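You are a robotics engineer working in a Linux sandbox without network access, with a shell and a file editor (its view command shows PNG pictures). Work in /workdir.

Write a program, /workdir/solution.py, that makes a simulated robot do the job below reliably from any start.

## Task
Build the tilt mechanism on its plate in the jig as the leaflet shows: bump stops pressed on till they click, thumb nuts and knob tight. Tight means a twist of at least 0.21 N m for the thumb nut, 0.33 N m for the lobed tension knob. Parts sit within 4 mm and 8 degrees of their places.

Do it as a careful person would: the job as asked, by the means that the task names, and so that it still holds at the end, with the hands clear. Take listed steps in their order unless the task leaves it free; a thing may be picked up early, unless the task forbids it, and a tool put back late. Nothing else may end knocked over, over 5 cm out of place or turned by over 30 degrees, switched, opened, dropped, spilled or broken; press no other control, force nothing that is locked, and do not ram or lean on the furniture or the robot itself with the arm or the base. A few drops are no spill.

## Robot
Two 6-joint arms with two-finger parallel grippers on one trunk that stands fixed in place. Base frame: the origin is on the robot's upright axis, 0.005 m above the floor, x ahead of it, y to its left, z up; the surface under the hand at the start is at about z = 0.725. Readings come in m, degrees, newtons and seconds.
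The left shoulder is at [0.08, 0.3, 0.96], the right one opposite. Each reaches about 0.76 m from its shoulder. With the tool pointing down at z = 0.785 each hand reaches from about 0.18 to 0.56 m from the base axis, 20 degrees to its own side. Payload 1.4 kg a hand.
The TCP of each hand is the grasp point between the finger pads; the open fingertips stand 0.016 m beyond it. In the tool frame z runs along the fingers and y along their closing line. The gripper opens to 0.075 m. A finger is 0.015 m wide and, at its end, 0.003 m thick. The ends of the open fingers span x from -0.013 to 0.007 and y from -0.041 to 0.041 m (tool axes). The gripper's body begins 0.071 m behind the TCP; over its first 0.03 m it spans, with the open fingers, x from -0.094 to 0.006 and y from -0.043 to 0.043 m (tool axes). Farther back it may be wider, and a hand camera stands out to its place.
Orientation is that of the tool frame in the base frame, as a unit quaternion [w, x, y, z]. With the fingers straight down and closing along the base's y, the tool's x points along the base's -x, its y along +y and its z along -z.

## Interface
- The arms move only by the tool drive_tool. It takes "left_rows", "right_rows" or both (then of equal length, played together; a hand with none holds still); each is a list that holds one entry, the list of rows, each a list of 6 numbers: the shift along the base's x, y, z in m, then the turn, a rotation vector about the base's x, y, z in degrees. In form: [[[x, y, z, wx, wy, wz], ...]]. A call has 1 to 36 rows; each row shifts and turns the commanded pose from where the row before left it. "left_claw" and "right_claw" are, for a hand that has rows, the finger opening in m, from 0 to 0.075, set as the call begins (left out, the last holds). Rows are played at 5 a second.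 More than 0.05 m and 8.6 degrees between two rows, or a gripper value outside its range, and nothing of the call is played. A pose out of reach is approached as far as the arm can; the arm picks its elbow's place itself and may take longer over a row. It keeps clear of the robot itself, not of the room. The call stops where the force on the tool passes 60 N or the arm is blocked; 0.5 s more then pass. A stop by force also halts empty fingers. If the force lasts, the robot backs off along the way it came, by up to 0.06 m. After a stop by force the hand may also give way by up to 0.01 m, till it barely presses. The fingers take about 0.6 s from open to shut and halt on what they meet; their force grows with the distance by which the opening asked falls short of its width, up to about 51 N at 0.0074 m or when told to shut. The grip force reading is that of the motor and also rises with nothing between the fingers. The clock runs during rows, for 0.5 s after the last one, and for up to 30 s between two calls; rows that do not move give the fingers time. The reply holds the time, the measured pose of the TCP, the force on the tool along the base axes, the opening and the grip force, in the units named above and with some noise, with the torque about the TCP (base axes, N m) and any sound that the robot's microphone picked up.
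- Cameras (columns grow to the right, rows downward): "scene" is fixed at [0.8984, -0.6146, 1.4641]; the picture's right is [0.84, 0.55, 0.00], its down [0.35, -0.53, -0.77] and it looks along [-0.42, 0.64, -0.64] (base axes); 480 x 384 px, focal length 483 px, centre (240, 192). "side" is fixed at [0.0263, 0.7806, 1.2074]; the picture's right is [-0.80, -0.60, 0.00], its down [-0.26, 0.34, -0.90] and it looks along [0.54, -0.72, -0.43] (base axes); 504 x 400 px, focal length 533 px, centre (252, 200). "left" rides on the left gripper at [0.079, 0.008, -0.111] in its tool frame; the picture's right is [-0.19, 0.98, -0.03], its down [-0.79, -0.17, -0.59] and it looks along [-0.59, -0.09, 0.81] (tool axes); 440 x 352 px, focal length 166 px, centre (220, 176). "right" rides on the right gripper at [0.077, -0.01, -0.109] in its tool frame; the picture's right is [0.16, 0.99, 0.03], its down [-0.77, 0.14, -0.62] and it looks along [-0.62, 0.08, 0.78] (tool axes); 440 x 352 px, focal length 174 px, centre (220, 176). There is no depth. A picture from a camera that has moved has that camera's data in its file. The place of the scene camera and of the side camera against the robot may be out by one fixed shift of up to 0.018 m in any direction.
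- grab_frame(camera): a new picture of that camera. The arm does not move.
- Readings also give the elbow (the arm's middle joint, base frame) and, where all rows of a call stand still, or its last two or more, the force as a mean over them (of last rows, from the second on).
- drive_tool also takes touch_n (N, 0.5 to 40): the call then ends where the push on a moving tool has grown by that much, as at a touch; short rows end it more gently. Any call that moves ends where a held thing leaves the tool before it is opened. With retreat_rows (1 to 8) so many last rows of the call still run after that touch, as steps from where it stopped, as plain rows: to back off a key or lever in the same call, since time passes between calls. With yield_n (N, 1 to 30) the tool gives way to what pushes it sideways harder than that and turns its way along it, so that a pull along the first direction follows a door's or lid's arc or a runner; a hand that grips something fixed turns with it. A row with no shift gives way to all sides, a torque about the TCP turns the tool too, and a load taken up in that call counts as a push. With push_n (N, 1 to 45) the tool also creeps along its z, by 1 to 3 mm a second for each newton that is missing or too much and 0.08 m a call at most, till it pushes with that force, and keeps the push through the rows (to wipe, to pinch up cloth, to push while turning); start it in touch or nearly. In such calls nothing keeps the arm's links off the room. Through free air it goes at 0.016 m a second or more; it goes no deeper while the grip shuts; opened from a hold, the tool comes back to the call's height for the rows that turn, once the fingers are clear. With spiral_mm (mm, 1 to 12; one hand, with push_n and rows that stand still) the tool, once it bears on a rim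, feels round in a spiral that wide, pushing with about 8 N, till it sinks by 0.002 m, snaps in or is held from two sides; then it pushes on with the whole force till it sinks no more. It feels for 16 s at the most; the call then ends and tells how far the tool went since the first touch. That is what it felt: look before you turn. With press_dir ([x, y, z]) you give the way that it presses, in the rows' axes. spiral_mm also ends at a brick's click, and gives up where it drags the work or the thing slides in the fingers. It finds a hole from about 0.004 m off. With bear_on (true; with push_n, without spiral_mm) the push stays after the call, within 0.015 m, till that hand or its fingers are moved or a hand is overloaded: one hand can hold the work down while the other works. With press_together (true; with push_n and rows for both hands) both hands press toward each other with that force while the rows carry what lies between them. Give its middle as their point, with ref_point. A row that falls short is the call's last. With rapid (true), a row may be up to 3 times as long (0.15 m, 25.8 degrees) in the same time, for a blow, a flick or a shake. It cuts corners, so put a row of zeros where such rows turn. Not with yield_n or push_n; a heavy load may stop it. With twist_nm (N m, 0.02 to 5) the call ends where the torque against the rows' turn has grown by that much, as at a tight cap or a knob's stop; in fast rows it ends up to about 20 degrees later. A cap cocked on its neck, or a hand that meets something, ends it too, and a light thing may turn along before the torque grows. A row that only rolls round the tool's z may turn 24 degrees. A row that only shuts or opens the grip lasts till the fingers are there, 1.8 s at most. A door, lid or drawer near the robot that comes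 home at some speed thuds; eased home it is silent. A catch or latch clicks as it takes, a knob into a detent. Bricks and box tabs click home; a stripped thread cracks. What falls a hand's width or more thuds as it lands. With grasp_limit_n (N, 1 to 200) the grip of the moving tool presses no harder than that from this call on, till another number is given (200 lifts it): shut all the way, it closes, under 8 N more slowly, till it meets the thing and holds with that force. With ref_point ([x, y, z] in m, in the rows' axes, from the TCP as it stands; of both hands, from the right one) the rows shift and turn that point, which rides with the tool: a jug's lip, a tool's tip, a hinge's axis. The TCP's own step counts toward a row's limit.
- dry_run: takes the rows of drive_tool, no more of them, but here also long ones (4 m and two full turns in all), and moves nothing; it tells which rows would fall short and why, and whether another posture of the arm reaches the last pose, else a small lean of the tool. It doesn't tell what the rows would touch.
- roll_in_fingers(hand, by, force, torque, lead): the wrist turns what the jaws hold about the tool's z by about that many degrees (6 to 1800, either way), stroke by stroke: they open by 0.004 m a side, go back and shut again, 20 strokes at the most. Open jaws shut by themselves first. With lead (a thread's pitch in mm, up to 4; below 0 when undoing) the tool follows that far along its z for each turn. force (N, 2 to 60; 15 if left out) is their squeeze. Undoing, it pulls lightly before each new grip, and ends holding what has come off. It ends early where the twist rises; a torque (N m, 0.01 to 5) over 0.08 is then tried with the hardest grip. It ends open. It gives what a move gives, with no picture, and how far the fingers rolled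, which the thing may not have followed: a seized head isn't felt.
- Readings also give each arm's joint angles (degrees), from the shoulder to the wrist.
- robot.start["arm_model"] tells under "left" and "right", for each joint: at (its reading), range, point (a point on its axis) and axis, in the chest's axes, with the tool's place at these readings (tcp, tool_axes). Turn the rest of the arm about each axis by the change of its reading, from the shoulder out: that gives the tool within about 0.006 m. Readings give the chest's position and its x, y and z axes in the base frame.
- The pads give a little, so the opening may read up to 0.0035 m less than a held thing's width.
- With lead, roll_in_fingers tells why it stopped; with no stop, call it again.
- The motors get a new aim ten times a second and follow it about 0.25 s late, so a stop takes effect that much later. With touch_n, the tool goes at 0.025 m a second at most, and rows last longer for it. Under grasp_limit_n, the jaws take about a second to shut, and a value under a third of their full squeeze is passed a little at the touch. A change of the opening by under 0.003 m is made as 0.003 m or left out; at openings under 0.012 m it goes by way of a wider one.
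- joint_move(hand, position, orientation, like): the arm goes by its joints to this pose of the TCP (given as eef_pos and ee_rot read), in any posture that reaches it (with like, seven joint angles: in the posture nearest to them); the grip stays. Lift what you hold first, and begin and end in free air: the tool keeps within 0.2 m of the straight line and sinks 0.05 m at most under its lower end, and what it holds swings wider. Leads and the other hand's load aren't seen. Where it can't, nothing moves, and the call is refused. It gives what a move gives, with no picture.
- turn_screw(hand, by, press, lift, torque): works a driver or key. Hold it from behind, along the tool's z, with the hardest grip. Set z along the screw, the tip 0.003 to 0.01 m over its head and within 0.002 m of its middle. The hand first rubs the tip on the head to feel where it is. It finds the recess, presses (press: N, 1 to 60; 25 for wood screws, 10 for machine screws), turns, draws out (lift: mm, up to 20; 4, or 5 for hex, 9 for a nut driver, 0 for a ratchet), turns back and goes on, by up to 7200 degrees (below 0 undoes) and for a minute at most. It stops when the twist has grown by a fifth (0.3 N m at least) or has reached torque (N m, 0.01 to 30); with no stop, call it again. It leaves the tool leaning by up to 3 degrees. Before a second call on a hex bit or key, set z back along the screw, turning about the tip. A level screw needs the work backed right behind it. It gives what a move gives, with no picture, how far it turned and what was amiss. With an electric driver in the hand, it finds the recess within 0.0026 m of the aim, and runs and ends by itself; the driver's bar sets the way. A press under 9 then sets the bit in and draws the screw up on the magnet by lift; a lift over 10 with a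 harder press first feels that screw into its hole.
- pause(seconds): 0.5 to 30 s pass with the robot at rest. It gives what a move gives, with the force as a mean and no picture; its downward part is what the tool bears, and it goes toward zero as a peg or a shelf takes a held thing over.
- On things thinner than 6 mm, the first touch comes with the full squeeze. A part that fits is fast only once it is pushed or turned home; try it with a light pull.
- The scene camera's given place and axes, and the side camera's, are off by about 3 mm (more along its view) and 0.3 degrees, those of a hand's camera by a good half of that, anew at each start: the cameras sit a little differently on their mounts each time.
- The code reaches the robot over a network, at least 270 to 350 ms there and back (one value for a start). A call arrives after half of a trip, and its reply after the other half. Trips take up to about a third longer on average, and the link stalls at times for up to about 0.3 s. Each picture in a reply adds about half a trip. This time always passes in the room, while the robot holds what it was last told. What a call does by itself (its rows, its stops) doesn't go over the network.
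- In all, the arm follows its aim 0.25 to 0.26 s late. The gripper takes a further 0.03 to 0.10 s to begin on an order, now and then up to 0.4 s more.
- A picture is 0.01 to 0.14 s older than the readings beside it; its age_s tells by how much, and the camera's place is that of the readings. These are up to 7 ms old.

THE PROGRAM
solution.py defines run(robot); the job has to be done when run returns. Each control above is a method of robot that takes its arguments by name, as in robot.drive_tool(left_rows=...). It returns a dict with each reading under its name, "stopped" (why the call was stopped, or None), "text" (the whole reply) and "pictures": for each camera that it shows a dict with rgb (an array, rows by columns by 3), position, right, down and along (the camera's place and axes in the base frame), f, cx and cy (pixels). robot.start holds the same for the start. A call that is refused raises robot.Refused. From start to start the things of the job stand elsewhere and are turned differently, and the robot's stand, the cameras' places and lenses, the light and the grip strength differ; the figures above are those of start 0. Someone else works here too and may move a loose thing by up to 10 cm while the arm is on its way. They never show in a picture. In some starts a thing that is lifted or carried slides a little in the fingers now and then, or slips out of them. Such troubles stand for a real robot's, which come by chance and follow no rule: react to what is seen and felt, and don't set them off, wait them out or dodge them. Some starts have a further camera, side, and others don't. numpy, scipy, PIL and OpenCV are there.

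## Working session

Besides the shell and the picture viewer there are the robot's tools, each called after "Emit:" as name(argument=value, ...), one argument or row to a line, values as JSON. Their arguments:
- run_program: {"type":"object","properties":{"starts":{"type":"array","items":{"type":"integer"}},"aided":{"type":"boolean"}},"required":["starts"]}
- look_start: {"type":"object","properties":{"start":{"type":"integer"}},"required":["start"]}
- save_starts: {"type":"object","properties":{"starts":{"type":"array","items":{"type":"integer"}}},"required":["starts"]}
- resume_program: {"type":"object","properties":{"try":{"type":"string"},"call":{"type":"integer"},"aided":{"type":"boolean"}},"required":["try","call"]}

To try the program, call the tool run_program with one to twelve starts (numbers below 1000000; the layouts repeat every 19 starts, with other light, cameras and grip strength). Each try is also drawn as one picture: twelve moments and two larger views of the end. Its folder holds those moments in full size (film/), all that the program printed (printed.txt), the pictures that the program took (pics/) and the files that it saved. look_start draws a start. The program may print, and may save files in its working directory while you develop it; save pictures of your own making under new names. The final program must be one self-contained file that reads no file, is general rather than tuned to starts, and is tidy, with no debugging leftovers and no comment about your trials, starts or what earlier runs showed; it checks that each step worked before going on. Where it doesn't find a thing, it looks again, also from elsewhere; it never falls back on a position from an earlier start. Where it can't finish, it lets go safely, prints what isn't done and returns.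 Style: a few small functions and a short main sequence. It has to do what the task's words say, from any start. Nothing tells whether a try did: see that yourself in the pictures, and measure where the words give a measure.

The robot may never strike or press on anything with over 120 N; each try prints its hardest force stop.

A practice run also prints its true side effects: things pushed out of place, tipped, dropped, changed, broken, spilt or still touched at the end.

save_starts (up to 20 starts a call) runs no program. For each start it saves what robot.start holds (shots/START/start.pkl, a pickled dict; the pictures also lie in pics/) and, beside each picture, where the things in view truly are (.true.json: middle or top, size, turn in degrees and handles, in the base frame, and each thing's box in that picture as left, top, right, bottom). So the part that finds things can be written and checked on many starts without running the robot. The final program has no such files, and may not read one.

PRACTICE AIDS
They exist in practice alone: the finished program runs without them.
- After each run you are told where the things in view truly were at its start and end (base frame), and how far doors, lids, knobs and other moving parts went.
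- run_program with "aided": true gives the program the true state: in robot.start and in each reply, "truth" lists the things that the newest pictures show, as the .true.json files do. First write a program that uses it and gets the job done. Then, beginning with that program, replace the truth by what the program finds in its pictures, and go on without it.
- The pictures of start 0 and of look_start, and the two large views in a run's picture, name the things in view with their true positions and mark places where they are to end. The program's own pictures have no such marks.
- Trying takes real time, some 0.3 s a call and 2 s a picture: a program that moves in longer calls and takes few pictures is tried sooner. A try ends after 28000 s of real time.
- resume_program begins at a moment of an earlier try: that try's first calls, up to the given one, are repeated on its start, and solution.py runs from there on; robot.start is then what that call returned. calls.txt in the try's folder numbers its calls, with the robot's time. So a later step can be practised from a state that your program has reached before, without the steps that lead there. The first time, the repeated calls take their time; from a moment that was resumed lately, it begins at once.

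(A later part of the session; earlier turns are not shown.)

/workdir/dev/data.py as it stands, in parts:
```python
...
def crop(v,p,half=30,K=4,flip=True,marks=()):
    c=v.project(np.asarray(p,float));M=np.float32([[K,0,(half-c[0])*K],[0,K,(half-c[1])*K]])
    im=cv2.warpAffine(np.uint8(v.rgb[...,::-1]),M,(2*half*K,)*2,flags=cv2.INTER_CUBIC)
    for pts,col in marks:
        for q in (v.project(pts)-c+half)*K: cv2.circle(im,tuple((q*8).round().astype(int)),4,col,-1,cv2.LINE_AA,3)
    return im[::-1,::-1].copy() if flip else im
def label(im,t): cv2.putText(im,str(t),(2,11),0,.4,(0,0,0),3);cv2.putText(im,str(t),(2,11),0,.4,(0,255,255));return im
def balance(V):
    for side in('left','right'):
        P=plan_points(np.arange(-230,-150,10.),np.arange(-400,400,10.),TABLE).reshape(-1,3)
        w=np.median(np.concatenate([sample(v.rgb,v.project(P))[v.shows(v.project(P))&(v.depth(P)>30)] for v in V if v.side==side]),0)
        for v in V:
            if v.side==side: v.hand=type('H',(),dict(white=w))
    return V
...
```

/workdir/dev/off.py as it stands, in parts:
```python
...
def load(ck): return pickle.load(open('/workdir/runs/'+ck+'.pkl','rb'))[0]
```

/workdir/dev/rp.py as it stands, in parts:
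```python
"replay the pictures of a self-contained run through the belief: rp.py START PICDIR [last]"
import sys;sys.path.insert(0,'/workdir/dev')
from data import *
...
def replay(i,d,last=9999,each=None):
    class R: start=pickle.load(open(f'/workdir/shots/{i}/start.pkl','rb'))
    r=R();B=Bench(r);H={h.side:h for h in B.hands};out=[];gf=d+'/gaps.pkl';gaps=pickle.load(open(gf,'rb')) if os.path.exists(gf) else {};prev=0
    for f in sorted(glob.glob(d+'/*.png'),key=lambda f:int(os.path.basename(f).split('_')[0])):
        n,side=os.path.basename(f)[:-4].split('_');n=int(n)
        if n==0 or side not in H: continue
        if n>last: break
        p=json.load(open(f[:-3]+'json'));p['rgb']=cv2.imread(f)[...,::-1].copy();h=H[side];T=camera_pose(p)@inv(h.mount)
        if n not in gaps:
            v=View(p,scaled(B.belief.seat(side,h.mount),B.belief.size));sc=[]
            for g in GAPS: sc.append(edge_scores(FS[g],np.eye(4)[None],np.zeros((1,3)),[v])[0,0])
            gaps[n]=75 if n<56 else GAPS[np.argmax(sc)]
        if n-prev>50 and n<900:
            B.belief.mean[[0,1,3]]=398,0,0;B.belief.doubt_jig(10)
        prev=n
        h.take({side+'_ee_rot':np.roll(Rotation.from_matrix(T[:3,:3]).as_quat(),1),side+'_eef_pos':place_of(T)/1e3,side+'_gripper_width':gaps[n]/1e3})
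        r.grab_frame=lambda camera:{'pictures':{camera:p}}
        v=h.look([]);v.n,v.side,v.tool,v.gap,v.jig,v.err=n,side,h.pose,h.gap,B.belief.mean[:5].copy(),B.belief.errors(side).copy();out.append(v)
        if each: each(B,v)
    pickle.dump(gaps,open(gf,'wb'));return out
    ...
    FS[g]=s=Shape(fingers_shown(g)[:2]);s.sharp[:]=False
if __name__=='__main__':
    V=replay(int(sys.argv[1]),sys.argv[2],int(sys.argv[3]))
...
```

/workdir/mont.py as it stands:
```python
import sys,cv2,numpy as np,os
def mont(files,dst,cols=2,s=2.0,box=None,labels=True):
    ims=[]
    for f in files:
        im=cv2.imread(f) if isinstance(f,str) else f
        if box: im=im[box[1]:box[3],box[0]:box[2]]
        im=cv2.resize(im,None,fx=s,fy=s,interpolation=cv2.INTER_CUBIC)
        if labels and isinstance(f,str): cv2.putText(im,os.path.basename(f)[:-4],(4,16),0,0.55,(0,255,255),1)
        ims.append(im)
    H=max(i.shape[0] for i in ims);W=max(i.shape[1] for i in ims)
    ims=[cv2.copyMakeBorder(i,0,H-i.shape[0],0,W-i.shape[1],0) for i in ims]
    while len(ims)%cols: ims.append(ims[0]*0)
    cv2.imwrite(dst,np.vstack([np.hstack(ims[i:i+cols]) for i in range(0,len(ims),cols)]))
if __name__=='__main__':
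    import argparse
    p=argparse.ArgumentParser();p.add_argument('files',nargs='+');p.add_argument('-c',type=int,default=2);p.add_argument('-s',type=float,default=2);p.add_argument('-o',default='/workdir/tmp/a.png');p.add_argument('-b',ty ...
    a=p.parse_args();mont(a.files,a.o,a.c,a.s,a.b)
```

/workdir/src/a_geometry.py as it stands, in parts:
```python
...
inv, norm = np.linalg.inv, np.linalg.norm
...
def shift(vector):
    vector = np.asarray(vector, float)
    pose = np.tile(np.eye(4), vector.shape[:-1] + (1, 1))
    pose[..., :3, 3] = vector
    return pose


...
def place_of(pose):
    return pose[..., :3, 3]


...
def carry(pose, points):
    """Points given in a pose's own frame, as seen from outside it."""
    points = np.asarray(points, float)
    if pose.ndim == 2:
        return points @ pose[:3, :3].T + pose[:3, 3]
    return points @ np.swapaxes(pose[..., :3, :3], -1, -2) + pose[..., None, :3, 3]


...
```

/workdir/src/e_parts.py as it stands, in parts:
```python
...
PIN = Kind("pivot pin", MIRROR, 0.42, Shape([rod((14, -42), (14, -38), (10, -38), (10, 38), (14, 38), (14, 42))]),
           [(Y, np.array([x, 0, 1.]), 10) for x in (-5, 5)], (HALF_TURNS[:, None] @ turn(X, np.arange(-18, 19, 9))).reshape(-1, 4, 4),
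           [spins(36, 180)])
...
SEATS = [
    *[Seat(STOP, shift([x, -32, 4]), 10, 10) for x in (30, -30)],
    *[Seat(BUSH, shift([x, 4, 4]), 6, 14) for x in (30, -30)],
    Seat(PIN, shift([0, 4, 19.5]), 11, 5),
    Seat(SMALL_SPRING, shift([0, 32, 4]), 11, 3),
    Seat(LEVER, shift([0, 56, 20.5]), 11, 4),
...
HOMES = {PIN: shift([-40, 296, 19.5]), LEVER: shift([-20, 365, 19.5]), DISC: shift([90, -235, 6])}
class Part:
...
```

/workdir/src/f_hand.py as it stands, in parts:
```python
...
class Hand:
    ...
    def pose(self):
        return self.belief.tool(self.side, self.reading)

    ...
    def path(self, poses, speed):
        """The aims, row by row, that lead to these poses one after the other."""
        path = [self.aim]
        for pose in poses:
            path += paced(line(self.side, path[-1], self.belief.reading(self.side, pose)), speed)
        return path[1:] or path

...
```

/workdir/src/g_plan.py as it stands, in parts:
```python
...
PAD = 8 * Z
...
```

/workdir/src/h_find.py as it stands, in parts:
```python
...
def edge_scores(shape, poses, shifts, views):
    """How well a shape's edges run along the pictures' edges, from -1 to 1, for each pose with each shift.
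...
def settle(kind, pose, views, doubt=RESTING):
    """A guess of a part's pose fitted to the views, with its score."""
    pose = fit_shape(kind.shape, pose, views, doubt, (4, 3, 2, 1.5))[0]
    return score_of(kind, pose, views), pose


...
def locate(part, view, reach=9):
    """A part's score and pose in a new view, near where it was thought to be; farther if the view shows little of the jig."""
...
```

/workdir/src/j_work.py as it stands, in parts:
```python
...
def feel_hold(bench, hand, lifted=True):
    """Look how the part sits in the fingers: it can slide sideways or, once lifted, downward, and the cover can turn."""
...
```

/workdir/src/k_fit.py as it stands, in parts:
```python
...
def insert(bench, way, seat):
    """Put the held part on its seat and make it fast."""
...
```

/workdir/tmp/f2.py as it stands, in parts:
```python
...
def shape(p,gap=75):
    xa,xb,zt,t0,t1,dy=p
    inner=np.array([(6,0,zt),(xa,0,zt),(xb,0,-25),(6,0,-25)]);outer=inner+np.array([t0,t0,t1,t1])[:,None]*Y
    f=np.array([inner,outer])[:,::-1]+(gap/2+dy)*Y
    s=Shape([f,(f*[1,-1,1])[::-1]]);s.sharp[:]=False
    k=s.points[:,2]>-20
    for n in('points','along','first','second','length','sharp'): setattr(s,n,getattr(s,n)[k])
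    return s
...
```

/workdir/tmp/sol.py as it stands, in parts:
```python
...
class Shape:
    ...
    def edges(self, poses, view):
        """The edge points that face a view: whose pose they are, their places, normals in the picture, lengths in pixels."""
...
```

View /workdir/runs/033_start121/film.png

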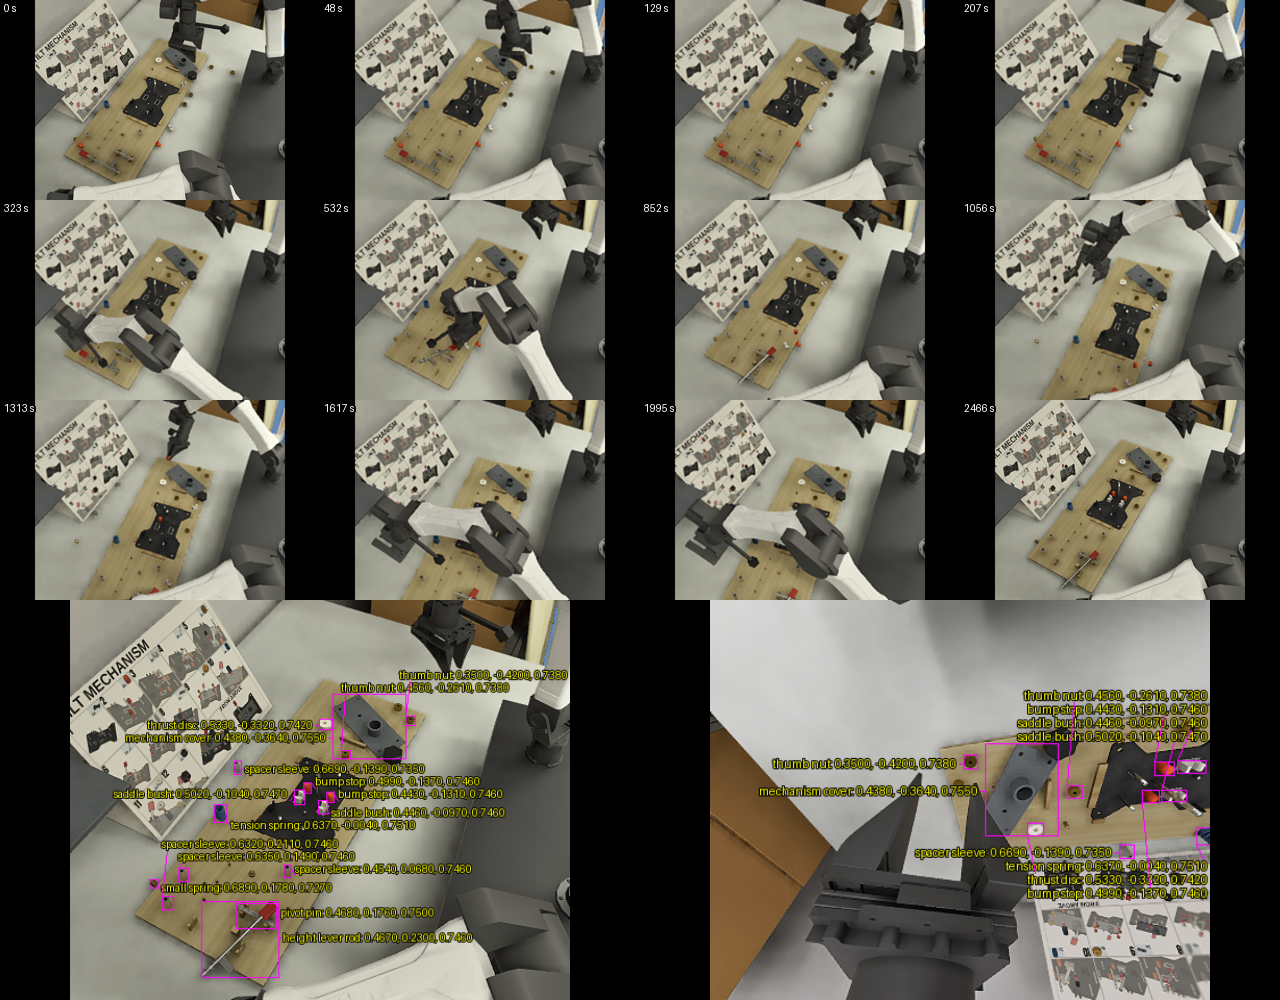

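```bash
cd /workdir; awk '$2>300 && $2<860{printf "%s:%d ",$1,$2}' runs/033_start121/calls.txt | tr ' ' '\n' | awk -F: '$1%10==0' | tr '\n' ' '; echo; ls runs/033_start121/pics/*.png | sed -E 's/.*\/([0-9]+)_(.).*/\1\2/' | sort -n | awk '$1+0>140 && $1+0<420' | tr '\n' ' '
```

```text
150:313 160:332 170:355 180:392 190:406 200:424 210:438 220:451 230:468 240:517 250:537 260:559 270:572 280:589 290:606 300:622 310:666 320:686 330:710 340:745 350:758 360:775 370:791 380:808 390:852 
144r 147r 151r 158r 162l 165l 171l 174l 183l 185l 189l 194l 198l 205l 209r 211r 214r 216r 218r 220r 222r 224r 226r 229r 231r 233r 235r 237r 239r 241r 245l 247l 249l 251l 253l 255l 257l 260l 262l 264l 266l 268l 270l 273l 275l 277l 280l 283l 287l 294l 296l 298l 300l 303l 305l 307l 309l 311l 313l 315l 317l 319l 321l 324l 327r 329r 331r 333r 335r 337r 339r 341r 344r 346r 348r 350r 352r 356l 358l 360l 362l 364l 366l 369r 373l 375l 378r 381l 383l 386l 388l 390l 392l 394l 396l 398l 400l 402l 404l 406l 408l 411r 414r 416r 418r 
```

```bash
cd /workdir && B=90,60,350,270 dev/pm runs/033_start121/pics 5 1 162 165 171 174 183 185 189 194 198 205 273 275 277 280 283 287 294 356 358 360 362 364 366 369 373 375 378 381 383 386; python3 - <<'E'
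import sys;sys.path.insert(0,'/workdir')
import cv2,glob
from mont import mont
F=sorted(glob.glob('/workdir/runs/033_start121/film/*'))
mont([cv2.imread(F[i])[150:400,90:400] for i in(3,4,5,6)],'/workdir/tmp/b.png',4,1)
E
```

```text
(no output)
```

View /workdir/tmp/a.png

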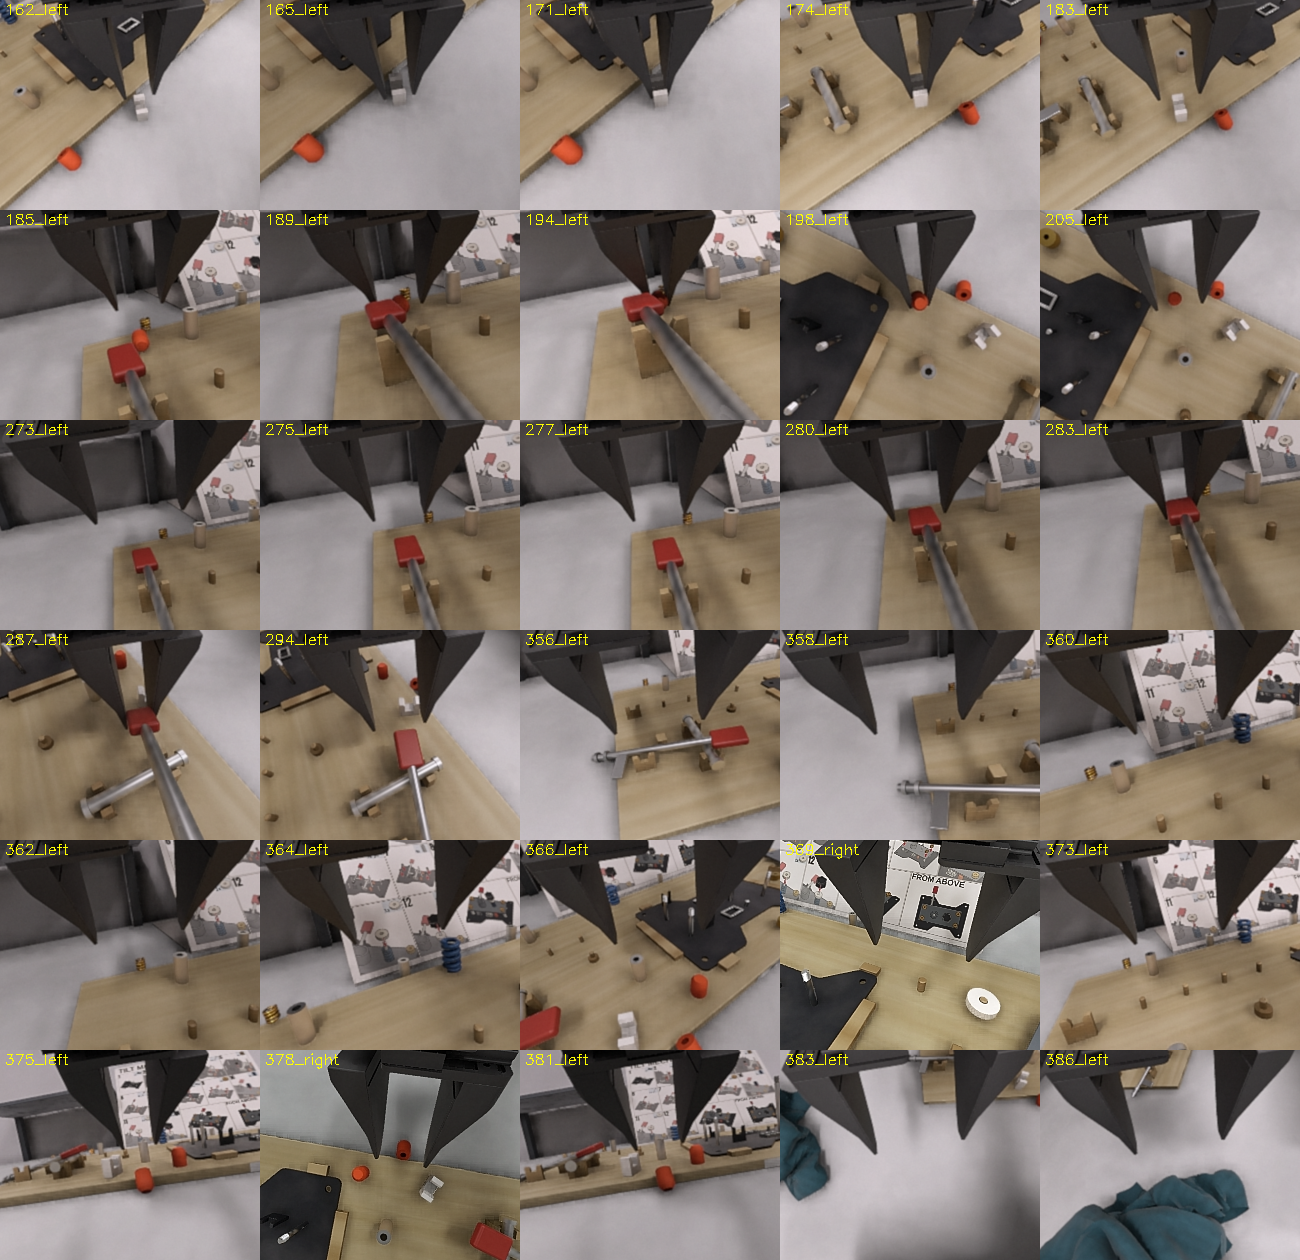

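```bash
cd /workdir; python3 - <<'E'
import sys,glob,os,cv2;sys.path.insert(0,'/workdir')
from mont import mont
F=sorted(glob.glob('runs/033_start123/pics/*.png'),key=lambda f:int(os.path.basename(f).split('_')[0]))
N=[int(os.path.basename(f).split('_')[0]) for f in F];ims=[]
for i,f in enumerate(F[:-1]):
    if 330<N[i]<820 and (N[i+1]-N[i]>3 or N[i]-N[i-1]>3):
        im=cv2.resize(cv2.imread(f)[100:250,130:310][::-1,::-1],None,fx=.8,fy=.8,interpolation=cv2.INTER_AREA);cv2.putText(im,os.path.basename(f)[:5],(2,12),0,.45,(0,255,255));ims.append(im)
mont(ims,'tmp/a.png',10,1);print(len(ims))
E
grep -n "^RED\|^CRIMSON\|RED\b.*=\|CRIMSON.*=" src/e_parts.py; grep -E "stop" runs/023_start64/log.txt | grep -E "found|move_part|FAILED take|confirms" | cut -c1-120 | head -20
```

```text
51
27:RED = [(0.5, 0.1, -1.5), (1.5, 3, 0.3)]
28:CRIMSON = [(0.8, -0.6, -1.6), (2.5, 0.8, 0.1)]
193:BARE, COVERED = Ground(), Ground(Part(COVER, COVER_PLACE).solids[:1])
  59   127   found stop[142.  339.3   8.4] t90 h170 s0.70
  59   127   found stop[-130.3  182.3   -3.5] t88 h173 s0.54
 158   340   > move_part  stop[142.  339.3   8.4] t90 h170 s0.70
 177   381   > move_part  stop[-130.3  182.3   -3.5] t88 h173 s0.54
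 180   397     ! FAILED take the bump stop lies otherwise than thought
 180   397   > move_part  stop[-131.2  182.3   -1.6] t0 h172 s0.53
 297   608   found stop[-68.2 158.9  10.8] t0 h-3 s0.79
 297   608   found stop[ -89.5 -339.     8.1] t89 h160 s0.75
 297   608  > move_part  stop[-68.2 158.9  10.8] t0 h-3 s0.79 Seat(bump stop [ 30. -32.   4.])
 319   686  > move_part  stop[ -89.5 -339.     8.1] t89 h160 s0.75 Seat(bump stop [-30. -32.   4.])
 338   728  > move_part  stop[ 146.3 -365.1    8.2] t89 h173 s0.60 Seat(bump stop [-30. -32.   4.])
 357   768  > move_part  stop[ 116.2 -383.8   10.5] t0 h72 s0.59 Seat(bump stop [-30. -32.   4.])
```

View /workdir/tmp/a.png

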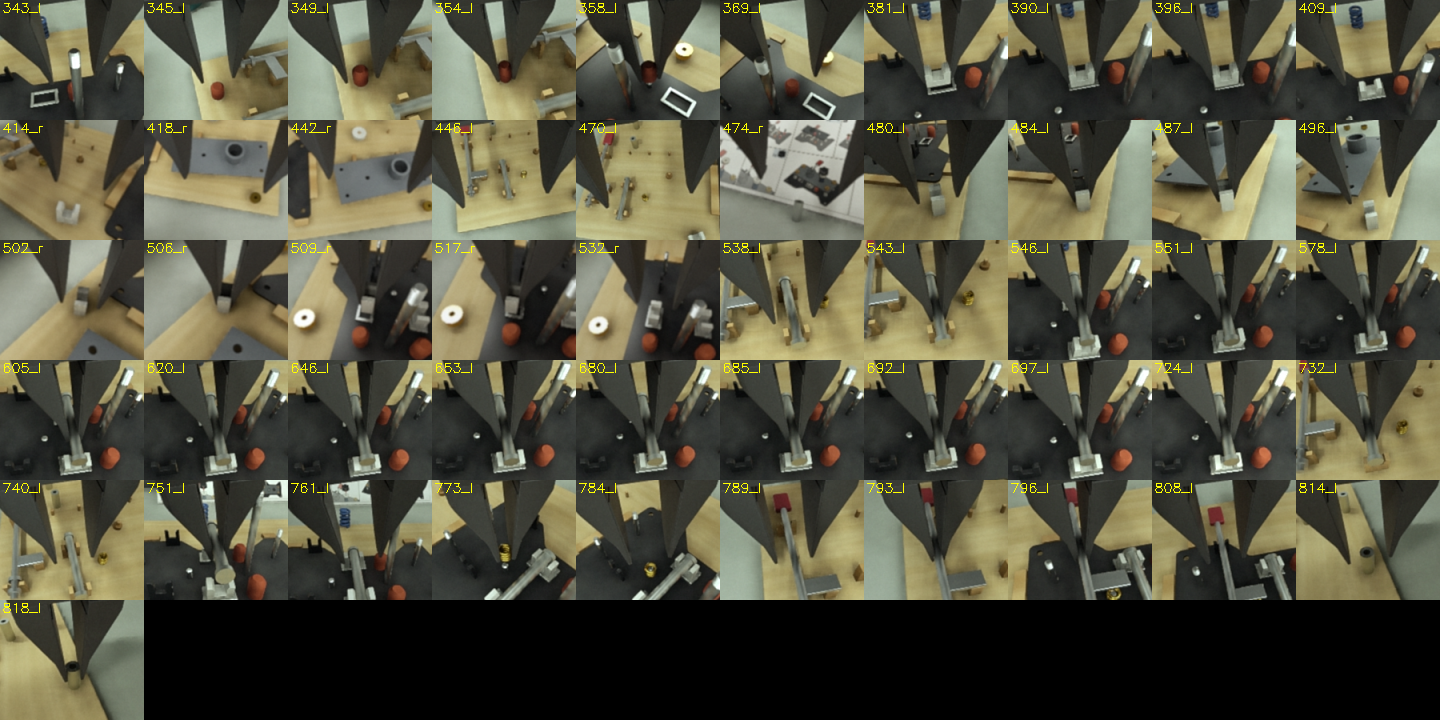

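Emit:
save_starts(
  starts=[121,123],
)

```text
shots/121: start.pkl, pics/000_scene.true.json, pics/000_right.true.json, pics/000_left.true.json, pics/000_side.true.json
shots/123: start.pkl, pics/000_scene.true.json, pics/000_right.true.json, pics/000_left.true.json, pics/000_side.true.json
```

```bash
cd /workdir && ls runs/033_start123/pics/*.png | sed -E 's/.*\/([0-9]+)_(.).*/\1\2/' | sort -n | awk '$1+0>150 && $1+0<790' | tr '\n' ' '; cat > tmp/rp2.py <<'E'
import sys;sys.path.insert(0,'/workdir/dev')
from rp import *
i,last=map(int,sys.argv[1:3]);V=replay(i,'runs/033_start%d/pics'%i,last);balance(V[:26])
W={v.side:v.hand.white for v in V[:26]}
for v in V: v.hand=None;v.white=W[v.side]
pickle.dump(V,open('tmp/r%d.pkl'%i,'wb'));print(i,[(v.n,v.agree) for v in V[::6]])
E
python3 tmp/rp2.py 123 790 & python3 tmp/rp2.py 121 385; wait
```

```text
151l 155l 159l 167l 169l 172l 176l 179l 187l 189l 192l 196l 199l 208l 211l 216r 251l 257r 260l 262l 264l 266l 268l 270l 272l 275l 277l 279l 281l 283l 285l 288r 291r 293r 295r 297r 299r 301r 303r 305r 307r 310r 312r 314r 317r 320l 323l 327l 330l 343l 345l 349l 354l 358l 369l 372l 375l 378l 381l 390l 396l 409l 412r 414r 418r 420r 422r 424r 426r 428r 430r 432r 434r 436r 438r 440r 442r 446l 448l 450l 452l 454l 456l 458l 460l 462l 464l 466l 468l 470l 474r 477l 480l 484l 487l 496l 499r 502r 506r 509r 517r 532r 535l 538l 543l 546l 551l 578l 605l 620l 646l 653l 680l 685l 692l 697l 724l 732l 740l 742l 745l 748l 751l 761l 764l 767l 770l 773l 784l 786l 789l 121 [(3, np.int64(159)), (19, np.int64(205)), (33, np.int64(87)), (50, np.int64(209)), (65, np.int64(171)), (91, np.int64(73)), (118, np.int64(149)), (144, np.int64(118)), (171, np.int64(103)), (198, np.int64(149)), (218, np.int64(166)), (231, np.int64(143)), (245, np.int64(157)),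 (257, np.int64(205)), (270, np.int64(89)), (287, np.int64(156)), (305, np.int64(39)), (317, np.int64(111)), (331, np.int64(192)), (344, np.int64(152)), (358, np.int64(62)), (373, np.int64(110))]
123 [(4, np.int64(168)), (19, np.int64(200)), (33, np.int64(109)), (50, np.int64(175)), (65, np.int64(106)), (89, np.int64(99)), (115, np.int64(213)), (145, np.int64(153)), (169, np.int64(176)), (192, np.int64(78)), (251, 0), (268, 0), (281, np.int64(8)), (295, 0), (307, 0), (323, 0), (354, 0), (381, 0), (418, 0), (430, 0), (442, 0), (456, 0), (468, 0), (487, 0), (517, 0), (551, 0), (680, 0), (740, 0), (764, 0), (789, np.int64(11))]
```

```bash
cd /workdir && sed -i 's/if n-prev>50 and n<900:/if n-prev>32 and n<900:/' dev/rp.py; python3 tmp/rp2.py 123 790 | sed 's/np.int64//g'; cat > tmp/p1.py <<'E'
import sys;sys.path.insert(0,'/workdir/dev')
from data import *
from types import SimpleNamespace as NS
def loadv(i):
    V={v.n:v for v in pickle.load(open('/workdir/tmp/r%d.pkl'%i,'rb'))}
    for v in V.values(): v.hand=NS(white=v.white)
    return V
if __name__=='__main__':
  V=loadv(123);ims=[];dx=np.arange(-14,15,2.)
  print(dx)
  for n in(535,538,543,740,742,745,551,578,751,761,773,784):
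    v=V[n];P=HOMES[PIN] if n in(535,538,543,740,742,745) else SEATS[4].pose
    s,p=locate(Part(PIN,P),v);print(n,place_of(v.tool).round(),round(s,2),place_of(p-P).round(1),(100*edge_scores(PIN.shape,P[None],np.outer(dx,X),[v])[0]).round().astype(int))
    ims.append(label(crop(v,place_of(P),55,3,marks=[(PIN.shape.edges(P[None],v)[1],(255,255,0)),(PIN.shape.edges(p[None],v)[1],(0,0,255))]),n))
  mont(ims,'/workdir/tmp/a.png',4,1)
E
python3 tmp/p1.py
```

```text
123 [(4, (168)), (19, (200)), (33, (109)), (50, (175)), (65, (106)), (89, (99)), (115, (213)), (145, (153)), (169, (176)), (192, (78)), (251, (53)), (268, (84)), (281, (138)), (295, (20)), (307, (183)), (323, (66)), (354, (39)), (381, (115)), (418, (205)), (430, (222)), (442, (201)), (456, (182)), (468, (177)), (487, (93)), (517, (157)), (551, (130)), (680, (136)), (740, (123)), (764, (119)), (789, (43))]
[-14. -12. -10.  -8.  -6.  -4.  -2.   0.   2.   4.   6.   8.  10.  12.  14.]
535 [-46. 296.  67.] 0.43 [-3.7 -0.4 -0.1] [12 18 20 23 26 38 25 43 24 30 18 18 16 14 13]
538 [-49. 295.  35.] 0.47 [ 0.1 -0.1 -0.1] [13 18 22 25 22 45 25 47 21 29 27 15 19 15 11]
543 [-49. 296.  28.] 0.37 [ 0.  -0.8 -0.1] [  6   5  12  13  15  35  24  34  10  22   6  -3 -10  -9  -9]
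740 [-44. 297.  66.] 0.42 [ 5.6 -1.  -0.1] [ 6 12 10 12 18 22 23 27 35 20 31 19 18 14 14]
742 [-39. 293.  60.] 0.47 [ 4.4 -0.8 -0.5] [ 7  9 13 11 13 20 20 30 35 39 38 23 20 13 16]
745 [-35. 294.  27.] 0.52 [ 4.2 -0.7 -0. ] [ 6  9 15 10 17 19 20 37 31 45 38 23 18 14  8]
551 [-9.  8. 42.] 0.39 [ 5.9 -2.1  0.4] [ 2  1 -3 12  4 19 14 20 25 11 26 15  2 16 -7]
578 [-8.  6. 42.] 0.38 [ 6.  -3.7  0.3] [ 1  3  3 13 12 14 20 12 22 15 14 11  1  7 -2]
751 [-10.   6.  50.] 0.25 [ 0.2  9.2 -0.1] [-2  8 13  1  9 11 11 14 20 15  8 11  9  0  4]
761 [-9.  3. 63.] 0.4 [ 2.5 -1.1 -0.1] [14 15 18 14 30 21 19 27 31 23 27 23 20 18 12]
773 [ 3. 35. 46.] 0.42 [-5.6  1.   0.8] [37 25 24 12 33  5 15  8 18 11  7  8  5  8  2]
784 [-0. 33. 61.] 0.33 [-1.1  1.6 -0.3] [31 24 20 11 30  1 12  6 17 10  9  4  8  7  8]
```

View /workdir/tmp/a.png

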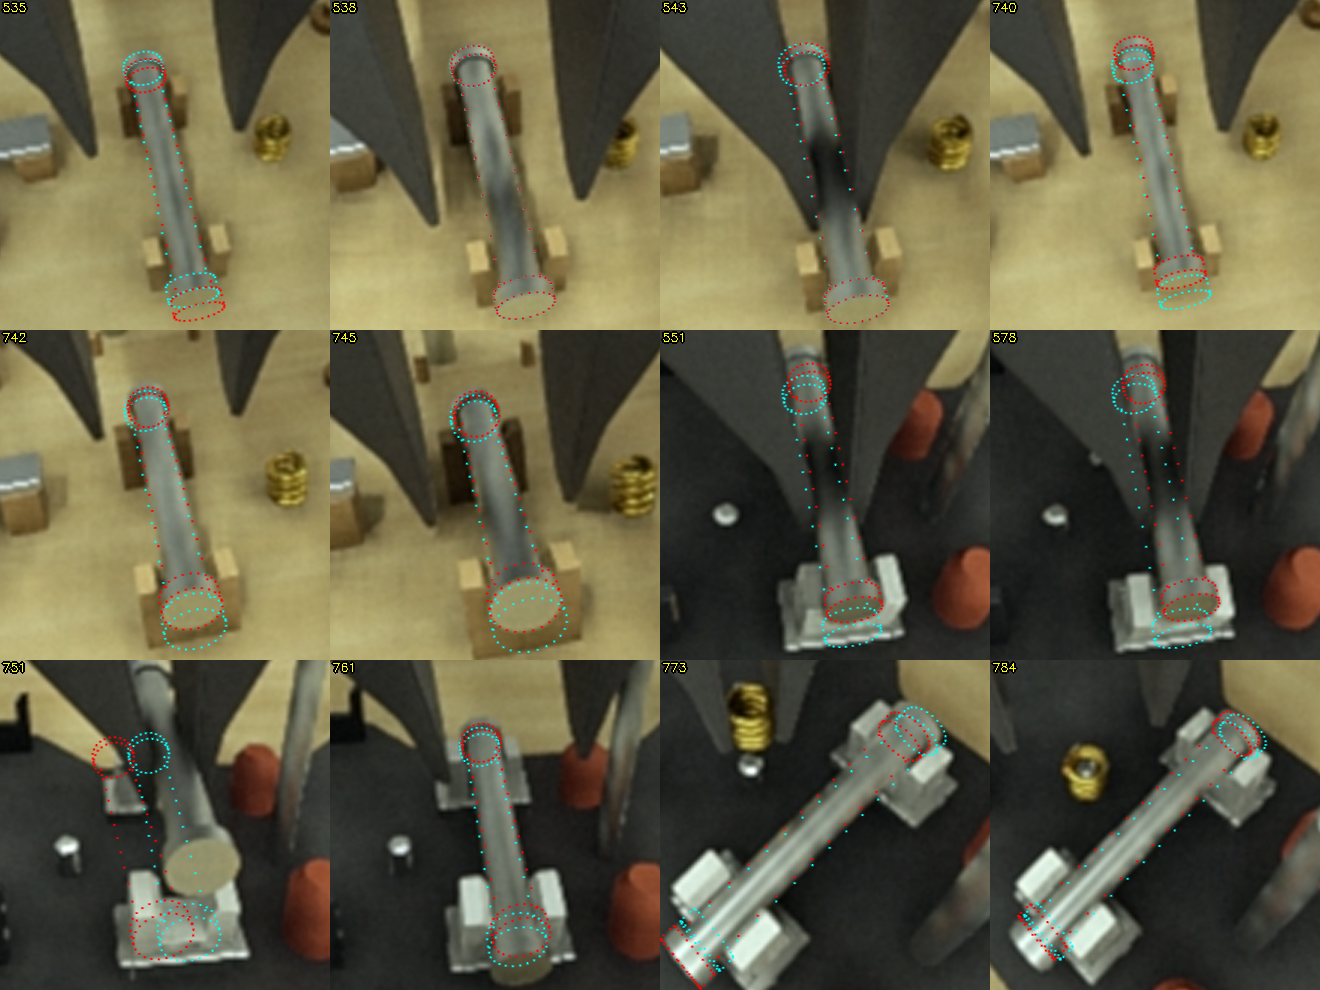

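```bash
cd /workdir; cat > tmp/p2.py <<'E'
import sys;sys.path.insert(0,'/workdir/tmp')
from p1 import *
from j_work import *
V=loadv(123);ims=[]
for x0,ns in((-3.7,(535,538,543,546,551,578,605,620,646,680,724,732)),(9,(742,745,748,751))):
    p=settle(PIN,shift(x0*X)@HOMES[PIN],[V[ns[0]],V[ns[1]]])[1];print('settled',place_of(p-HOMES[PIN]))
    h=NS(gap=8,part=Part(PIN,p),hold=inv(V[ns[2]].tool)@p)
    for n in ns[2:]:
        v=V[n];h.pose=v.tool;feel_hold(NS(look=lambda h:v),h,n!=ns[2]);q=h.pose@h.hold
        print(n,v.agree,'hold',place_of(h.hold).round(1),'pitch %.0f'%np.degrees(np.arcsin(h.hold[2,0])),'pin',place_of(q).round(1),'%.2f'%edge_scores(PIN.shape,q[None],np.zeros((1,3)),[v])[0,0])
        ims.append(label(crop(v,carry(v.tool,PAD),55,3,marks=[(PIN.shape.edges(q[None],v)[1],(255,255,0))]),n))
mont(ims,'/workdir/tmp/a.png',4,1)
E
python3 tmp/p2.py; for d in runs/0{16,19,23,27,32}_*; do echo -n "${d#runs/} "; awk '/> move_part  pin/{k=1} /FITTED Seat\(pivot/{k=0} k' $d/log.txt | grep -E "locate|hold moved|press5" | sed -E 's/.*locate \(([0-9.]+) \[ *([^ ]+).*/L\1 x\2/; s/.*hold moved \[ *([^ ]+) +[^ ]+ +([^ ]+) +[^ ]+ +([^ ]+).*/H(\1,\2,\3)/; s/.*press5.*part \[ *([^ ]+) +[^ ]+ +([^] ]+).*/P\1,\2/' | tr '\n' ' ' | cut -c1-150; echo; done | grep -v '^$' | sed 's/start//'
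```

```text
settled [-3.73 -0.24 -0.23]
543 112 hold [-5.2  0.1  8.7] pitch -1 pin [-43.7 295.6  19.3] 0.36
546 142 hold [-5.   0.   8.5] pitch -1 pin [ 0.9  5.8 40.6] 0.24
551 130 hold [-4.6 -0.1  8.5] pitch -1 pin [-4.2  6.2 33.5] 0.40
578 127 hold [-4.4 -0.1  8.9] pitch -1 pin [-4.1  4.2 33. ] 0.33
605 133 hold [-4.4  0.   9.3] pitch -1 pin [-2.9  4.7 33.4] 0.26
620 138 hold [-4.1 -0.2  9. ] pitch -1 pin [-2.7  5.8 34.8] 0.32
646 131 hold [-4.  -0.2  8.9] pitch -1 pin [-1.9  5.6 35.4] 0.30
680 136 hold [-4.2 -0.2  8.9] pitch -1 pin [-4.3  4.  32.3] 0.33
724 133 hold [-4.  -0.2  9. ] pitch -1 pin [-2.7  3.2 31.6] 0.18
732 121 hold [-4.1 -0.2  8.9] pitch -1 pin [-37.6 296.8  28.8] 0.30
settled [ 7.74 -0.75  0.22]
748 97 hold [-3.7 -0.1  0.8] pitch 23 pin [-32.3 295.3  19.6] 0.11
751 155 hold [-3.5 -0.1  1. ] pitch 23 pin [-6.8  5.8 50.5] 0.19
016_19 L0.51 x-40. H(0.1,0.,0.4) H(-0.,-0.1,-0.4) P-0.6,20.3 P-0.9,18.2 
016_22 L0.41 x-39.5 H(-0.2,-0.,-0.1) H(-0.1,0.2,-0.1) P-1.9,20.7 P-1.7,20.2 
016_23 L0.43 x-39.9 H(-0.,0.,0.2) H(-0.3,0.1,-0.3) P-1.6,20.8 P-1.6,19.1 
016_25 L0.39 x-38.6 H(-0.3,-0.,-0.1) H(-0.1,-0.9,0.3) P-1.6,20.6 P1.3,19.5 
016_26 L0.44 x-39.8 H(-0.5,-0.1,-1.4) H(0.1,0.1,-0.1) P-1.,21.2 P-0.1,20.4 
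016_27 L0.35 x-40.8 H(-0.1,0.,-0.1) H(-0.3,0.1,0.2) P-3.,19.9 P-1.1,18.4 
016_29 L0.35 x-39.9 H(-0.2,0.,0.1) H(0.3,-0.1,0.1) P-0.4,19.6 P0.6,18.5 
016_30 L0.42 x-39.5 H(0.2,0.1,0.2) H(0.3,1.,-0.4) P-1.5,18.9 P-0.7,17.8 
016_32 L0.39 x-40.6 H(-0.6,-0.,-0.6) H(-0.2,-1.,-2.) P-0.1,21.6 P2.2,20.3 
016_37 L0.58 x-39.2 H(-0.,0.,1.) H(-0.1,0.6,-0.5) P-2.,20.6 P0.8,19.3 
019_20 L0.39 x-39.6 H(-0.2,-0.,-0.2) H(0.2,-0.7,-0.6) P-1.6,22. P-0.3,19.1 
019_21 L0.40 x-40.6 H(-0.6,-0.,-0.7) H(0.2,0.2,-0.2) P0.2,21.7 P1.4,19.8 
019_23 L0.40 x-39.5 H(-0.1,0.,0.3) H(0.2,0.3,-0.3) P-1.3,19.8 P0.4,18.4 
019_24 L0.40 x-40.7 H(-0.1,-0.,-0.3) H(-0.3,-1.8,-2.1) P-1.4,21.9 P0.4,21. 
019_28 L0.43 x-40.5 H(0.4,0.1,0.2) H(-0.1,-0.1,-0.4) P-0.8,19.5 P-1.2,19.2 
019_31 
019_32 L0.42 x-40.7 H(-0.6,-0.,-0.6) H(-0.3,-1.,-1.9) P-1.9,20.6 P-1.3,18.9 
019_52 
019_53 L0.45 x-39.2 H(-0.6,-0.,-0.7) H(-0.3,0.2,0.1) P-0.9,19.7 P-0.9,18.6 
019_54 L0.48 x-40. H(-0.1,0.,0.3) H(0.1,-0.1,-0.4) P-1.4,19.9 P-0.4,18.9 
023_19 L0.47 x-40. H(0.1,-0.,0.) H(-0.4,-0.5,-0.1) P-2.,21.6 P-0.2,19.6 
023_21 L0.46 x-39.3 H(0.3,0.,0.1) H(0.2,-1.1,-0.2) P-1.7,21.7 P0.5,20. 
023_31 L0.44 x-37.4 H(0.3,-0.,-0.1) H(0.3,0.3,0.) P-0.2,21.2 P0.8,18.7 
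023_43 L0.41 x-40.7 H(-0.3,0.,-0.4) H(-0.1,-0.7,-2.1) P-2.2,19.2 P-0.8,18.8 
023_47 L0.47 x-39.8 H(0.1,0.,0.2) H(0.6,0.8,-0.5) P-1.4,19.5 P0.1,18.4 
023_51 L0.41 x-38.6 H(-1.2,-0.1,-0.4) H(0.1,0.5,-0.1) P-0.2,23. P1.5,19.5 
023_52 L0.50 x-41.3 H(0.2,0.,-0.2) H(-0.5,-1.3,-0.3) P-2.1,23.1 P-2.7,21.8 
023_55 L0.44 x-40.4 H(0.1,0.,-0.1) H(-0.3,0.7,0.3) P-2.6,21.1 P-2.9,20.1 
023_64 L0.50 x-38.8 H(0.4,0.,0.3) H(-0.1,-0.5,0.1) P-0.3,22.4 P-0.4,21.6 
023_73 L0.46 x-39.6 H(0.4,0.1,0.4) H(0.,-0.7,-1.8) P-0.6,21.2 P-0.3,20.6 
027_39 L0.42 x-39.6 H(-0.5,-0.,-0.2) H(0.1,1.3,-0.9) P-1.3,19.2 P-0.,17.8 
027_41 L0.41 x-40.1 H(-0.5,0.,-0.4) H(0.3,0.7,-0.3) P-1.6,19.4 P-0.7,18.1 
027_42 L0.47 x-39.3 H(0.1,-0.,0.3) H(0.7,-0.5,0.1) P-2.,20.8 P-0.8,20. 
027_44 L0.41 x-40.2 H(-0.4,0.,-0.5) H(-0.,-1.1,-2.2) P-2.1,21.3 P-0.8,18.7 
027_46 L0.41 x-38.6 H(0.,-0.1,0.) H(0.1,0.1,0.2) P-1.5,19.3 P-0.8,17.9 
027_48 
027_49 L0.36 x-39.7 H(0.2,0.,0.1) H(-0.4,-1.3,-2.3) P-2.1,20.1 P-0.3,19.1 
027_56 L0.47 x-39.6 H(-0.3,-0.1,-0.2) H(0.3,-0.4,0.2) P-1.8,21.3 P-0.8,18.9 
027_72 L0.44 x-39.9 H(0.,-0.,-0.2) H(0.1,0.3,0.4) P-0.9,19.9 P-1.,19.1 
027_74 L0.42 x-40.1 H(0.2,0.,0.1) H(0.2,0.4,-0.3) P-1.6,19.6 P-0.,18.4 
032_110 L0.47 x-39.6 H(0.3,0.1,1.2) H(-0.5,0.2,-0.1) P-1.3,20.7 P-1.,19. 
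032_111 L0.41 x-39.3 H(-0.3,-0.,-0.) H(0.3,-0.4,-0.3) P-1.5,19.5 P-0.4,19. 
032_117 L0.43 x-38.9 H(-0.3,-0.1,-0.1) H(0.1,0.2,-0.1) P-1.6,19.6 P-0.,18.9 
032_119 L0.40 x-39.5 H(-0.3,-0.1,-0.1) H(0.4,1.2,-0.) P-1.4,19.8 P0.3,17.8 
032_41 L0.40 x-39.4 H(-0.1,-0.1,-0.1) H(-0.3,0.2,0.1) P-1.7,18.5 P0.8,18.4 
032_55 L0.45 x-39.3 H(0.1,0.,0.1) H(-0.1,0.2,0.) P-2.4,20.9 P-1.,18.4 
```

View /workdir/tmp/a.png

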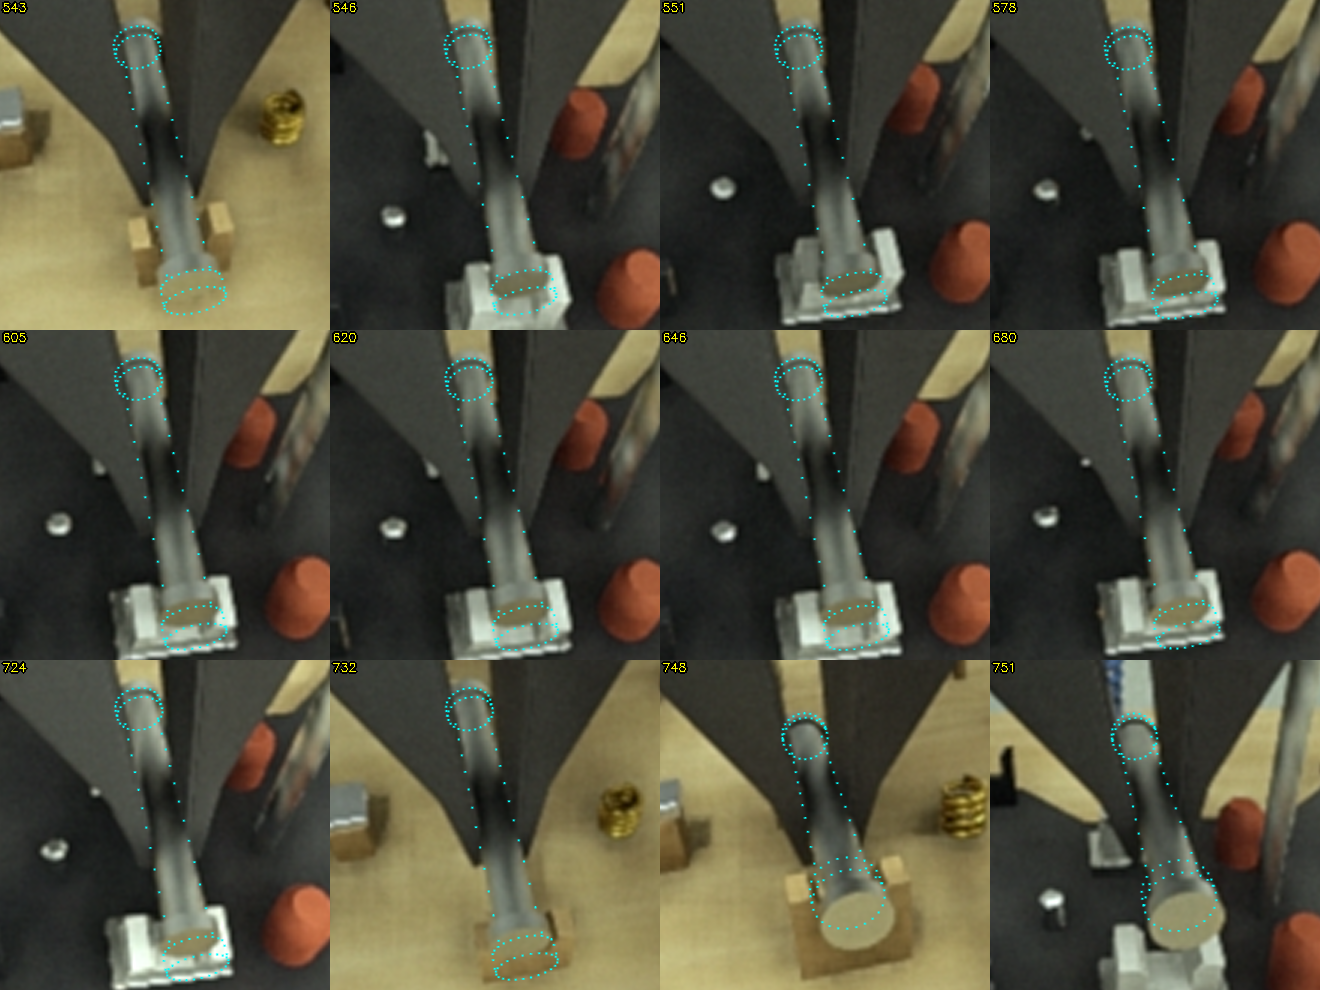

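```bash
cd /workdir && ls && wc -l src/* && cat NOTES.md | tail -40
```

```text
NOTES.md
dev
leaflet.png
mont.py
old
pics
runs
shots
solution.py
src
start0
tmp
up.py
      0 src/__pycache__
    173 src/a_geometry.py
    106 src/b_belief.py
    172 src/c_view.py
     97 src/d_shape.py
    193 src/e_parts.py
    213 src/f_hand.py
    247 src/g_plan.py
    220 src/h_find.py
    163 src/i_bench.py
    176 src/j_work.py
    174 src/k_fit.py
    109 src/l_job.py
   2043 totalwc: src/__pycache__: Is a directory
```

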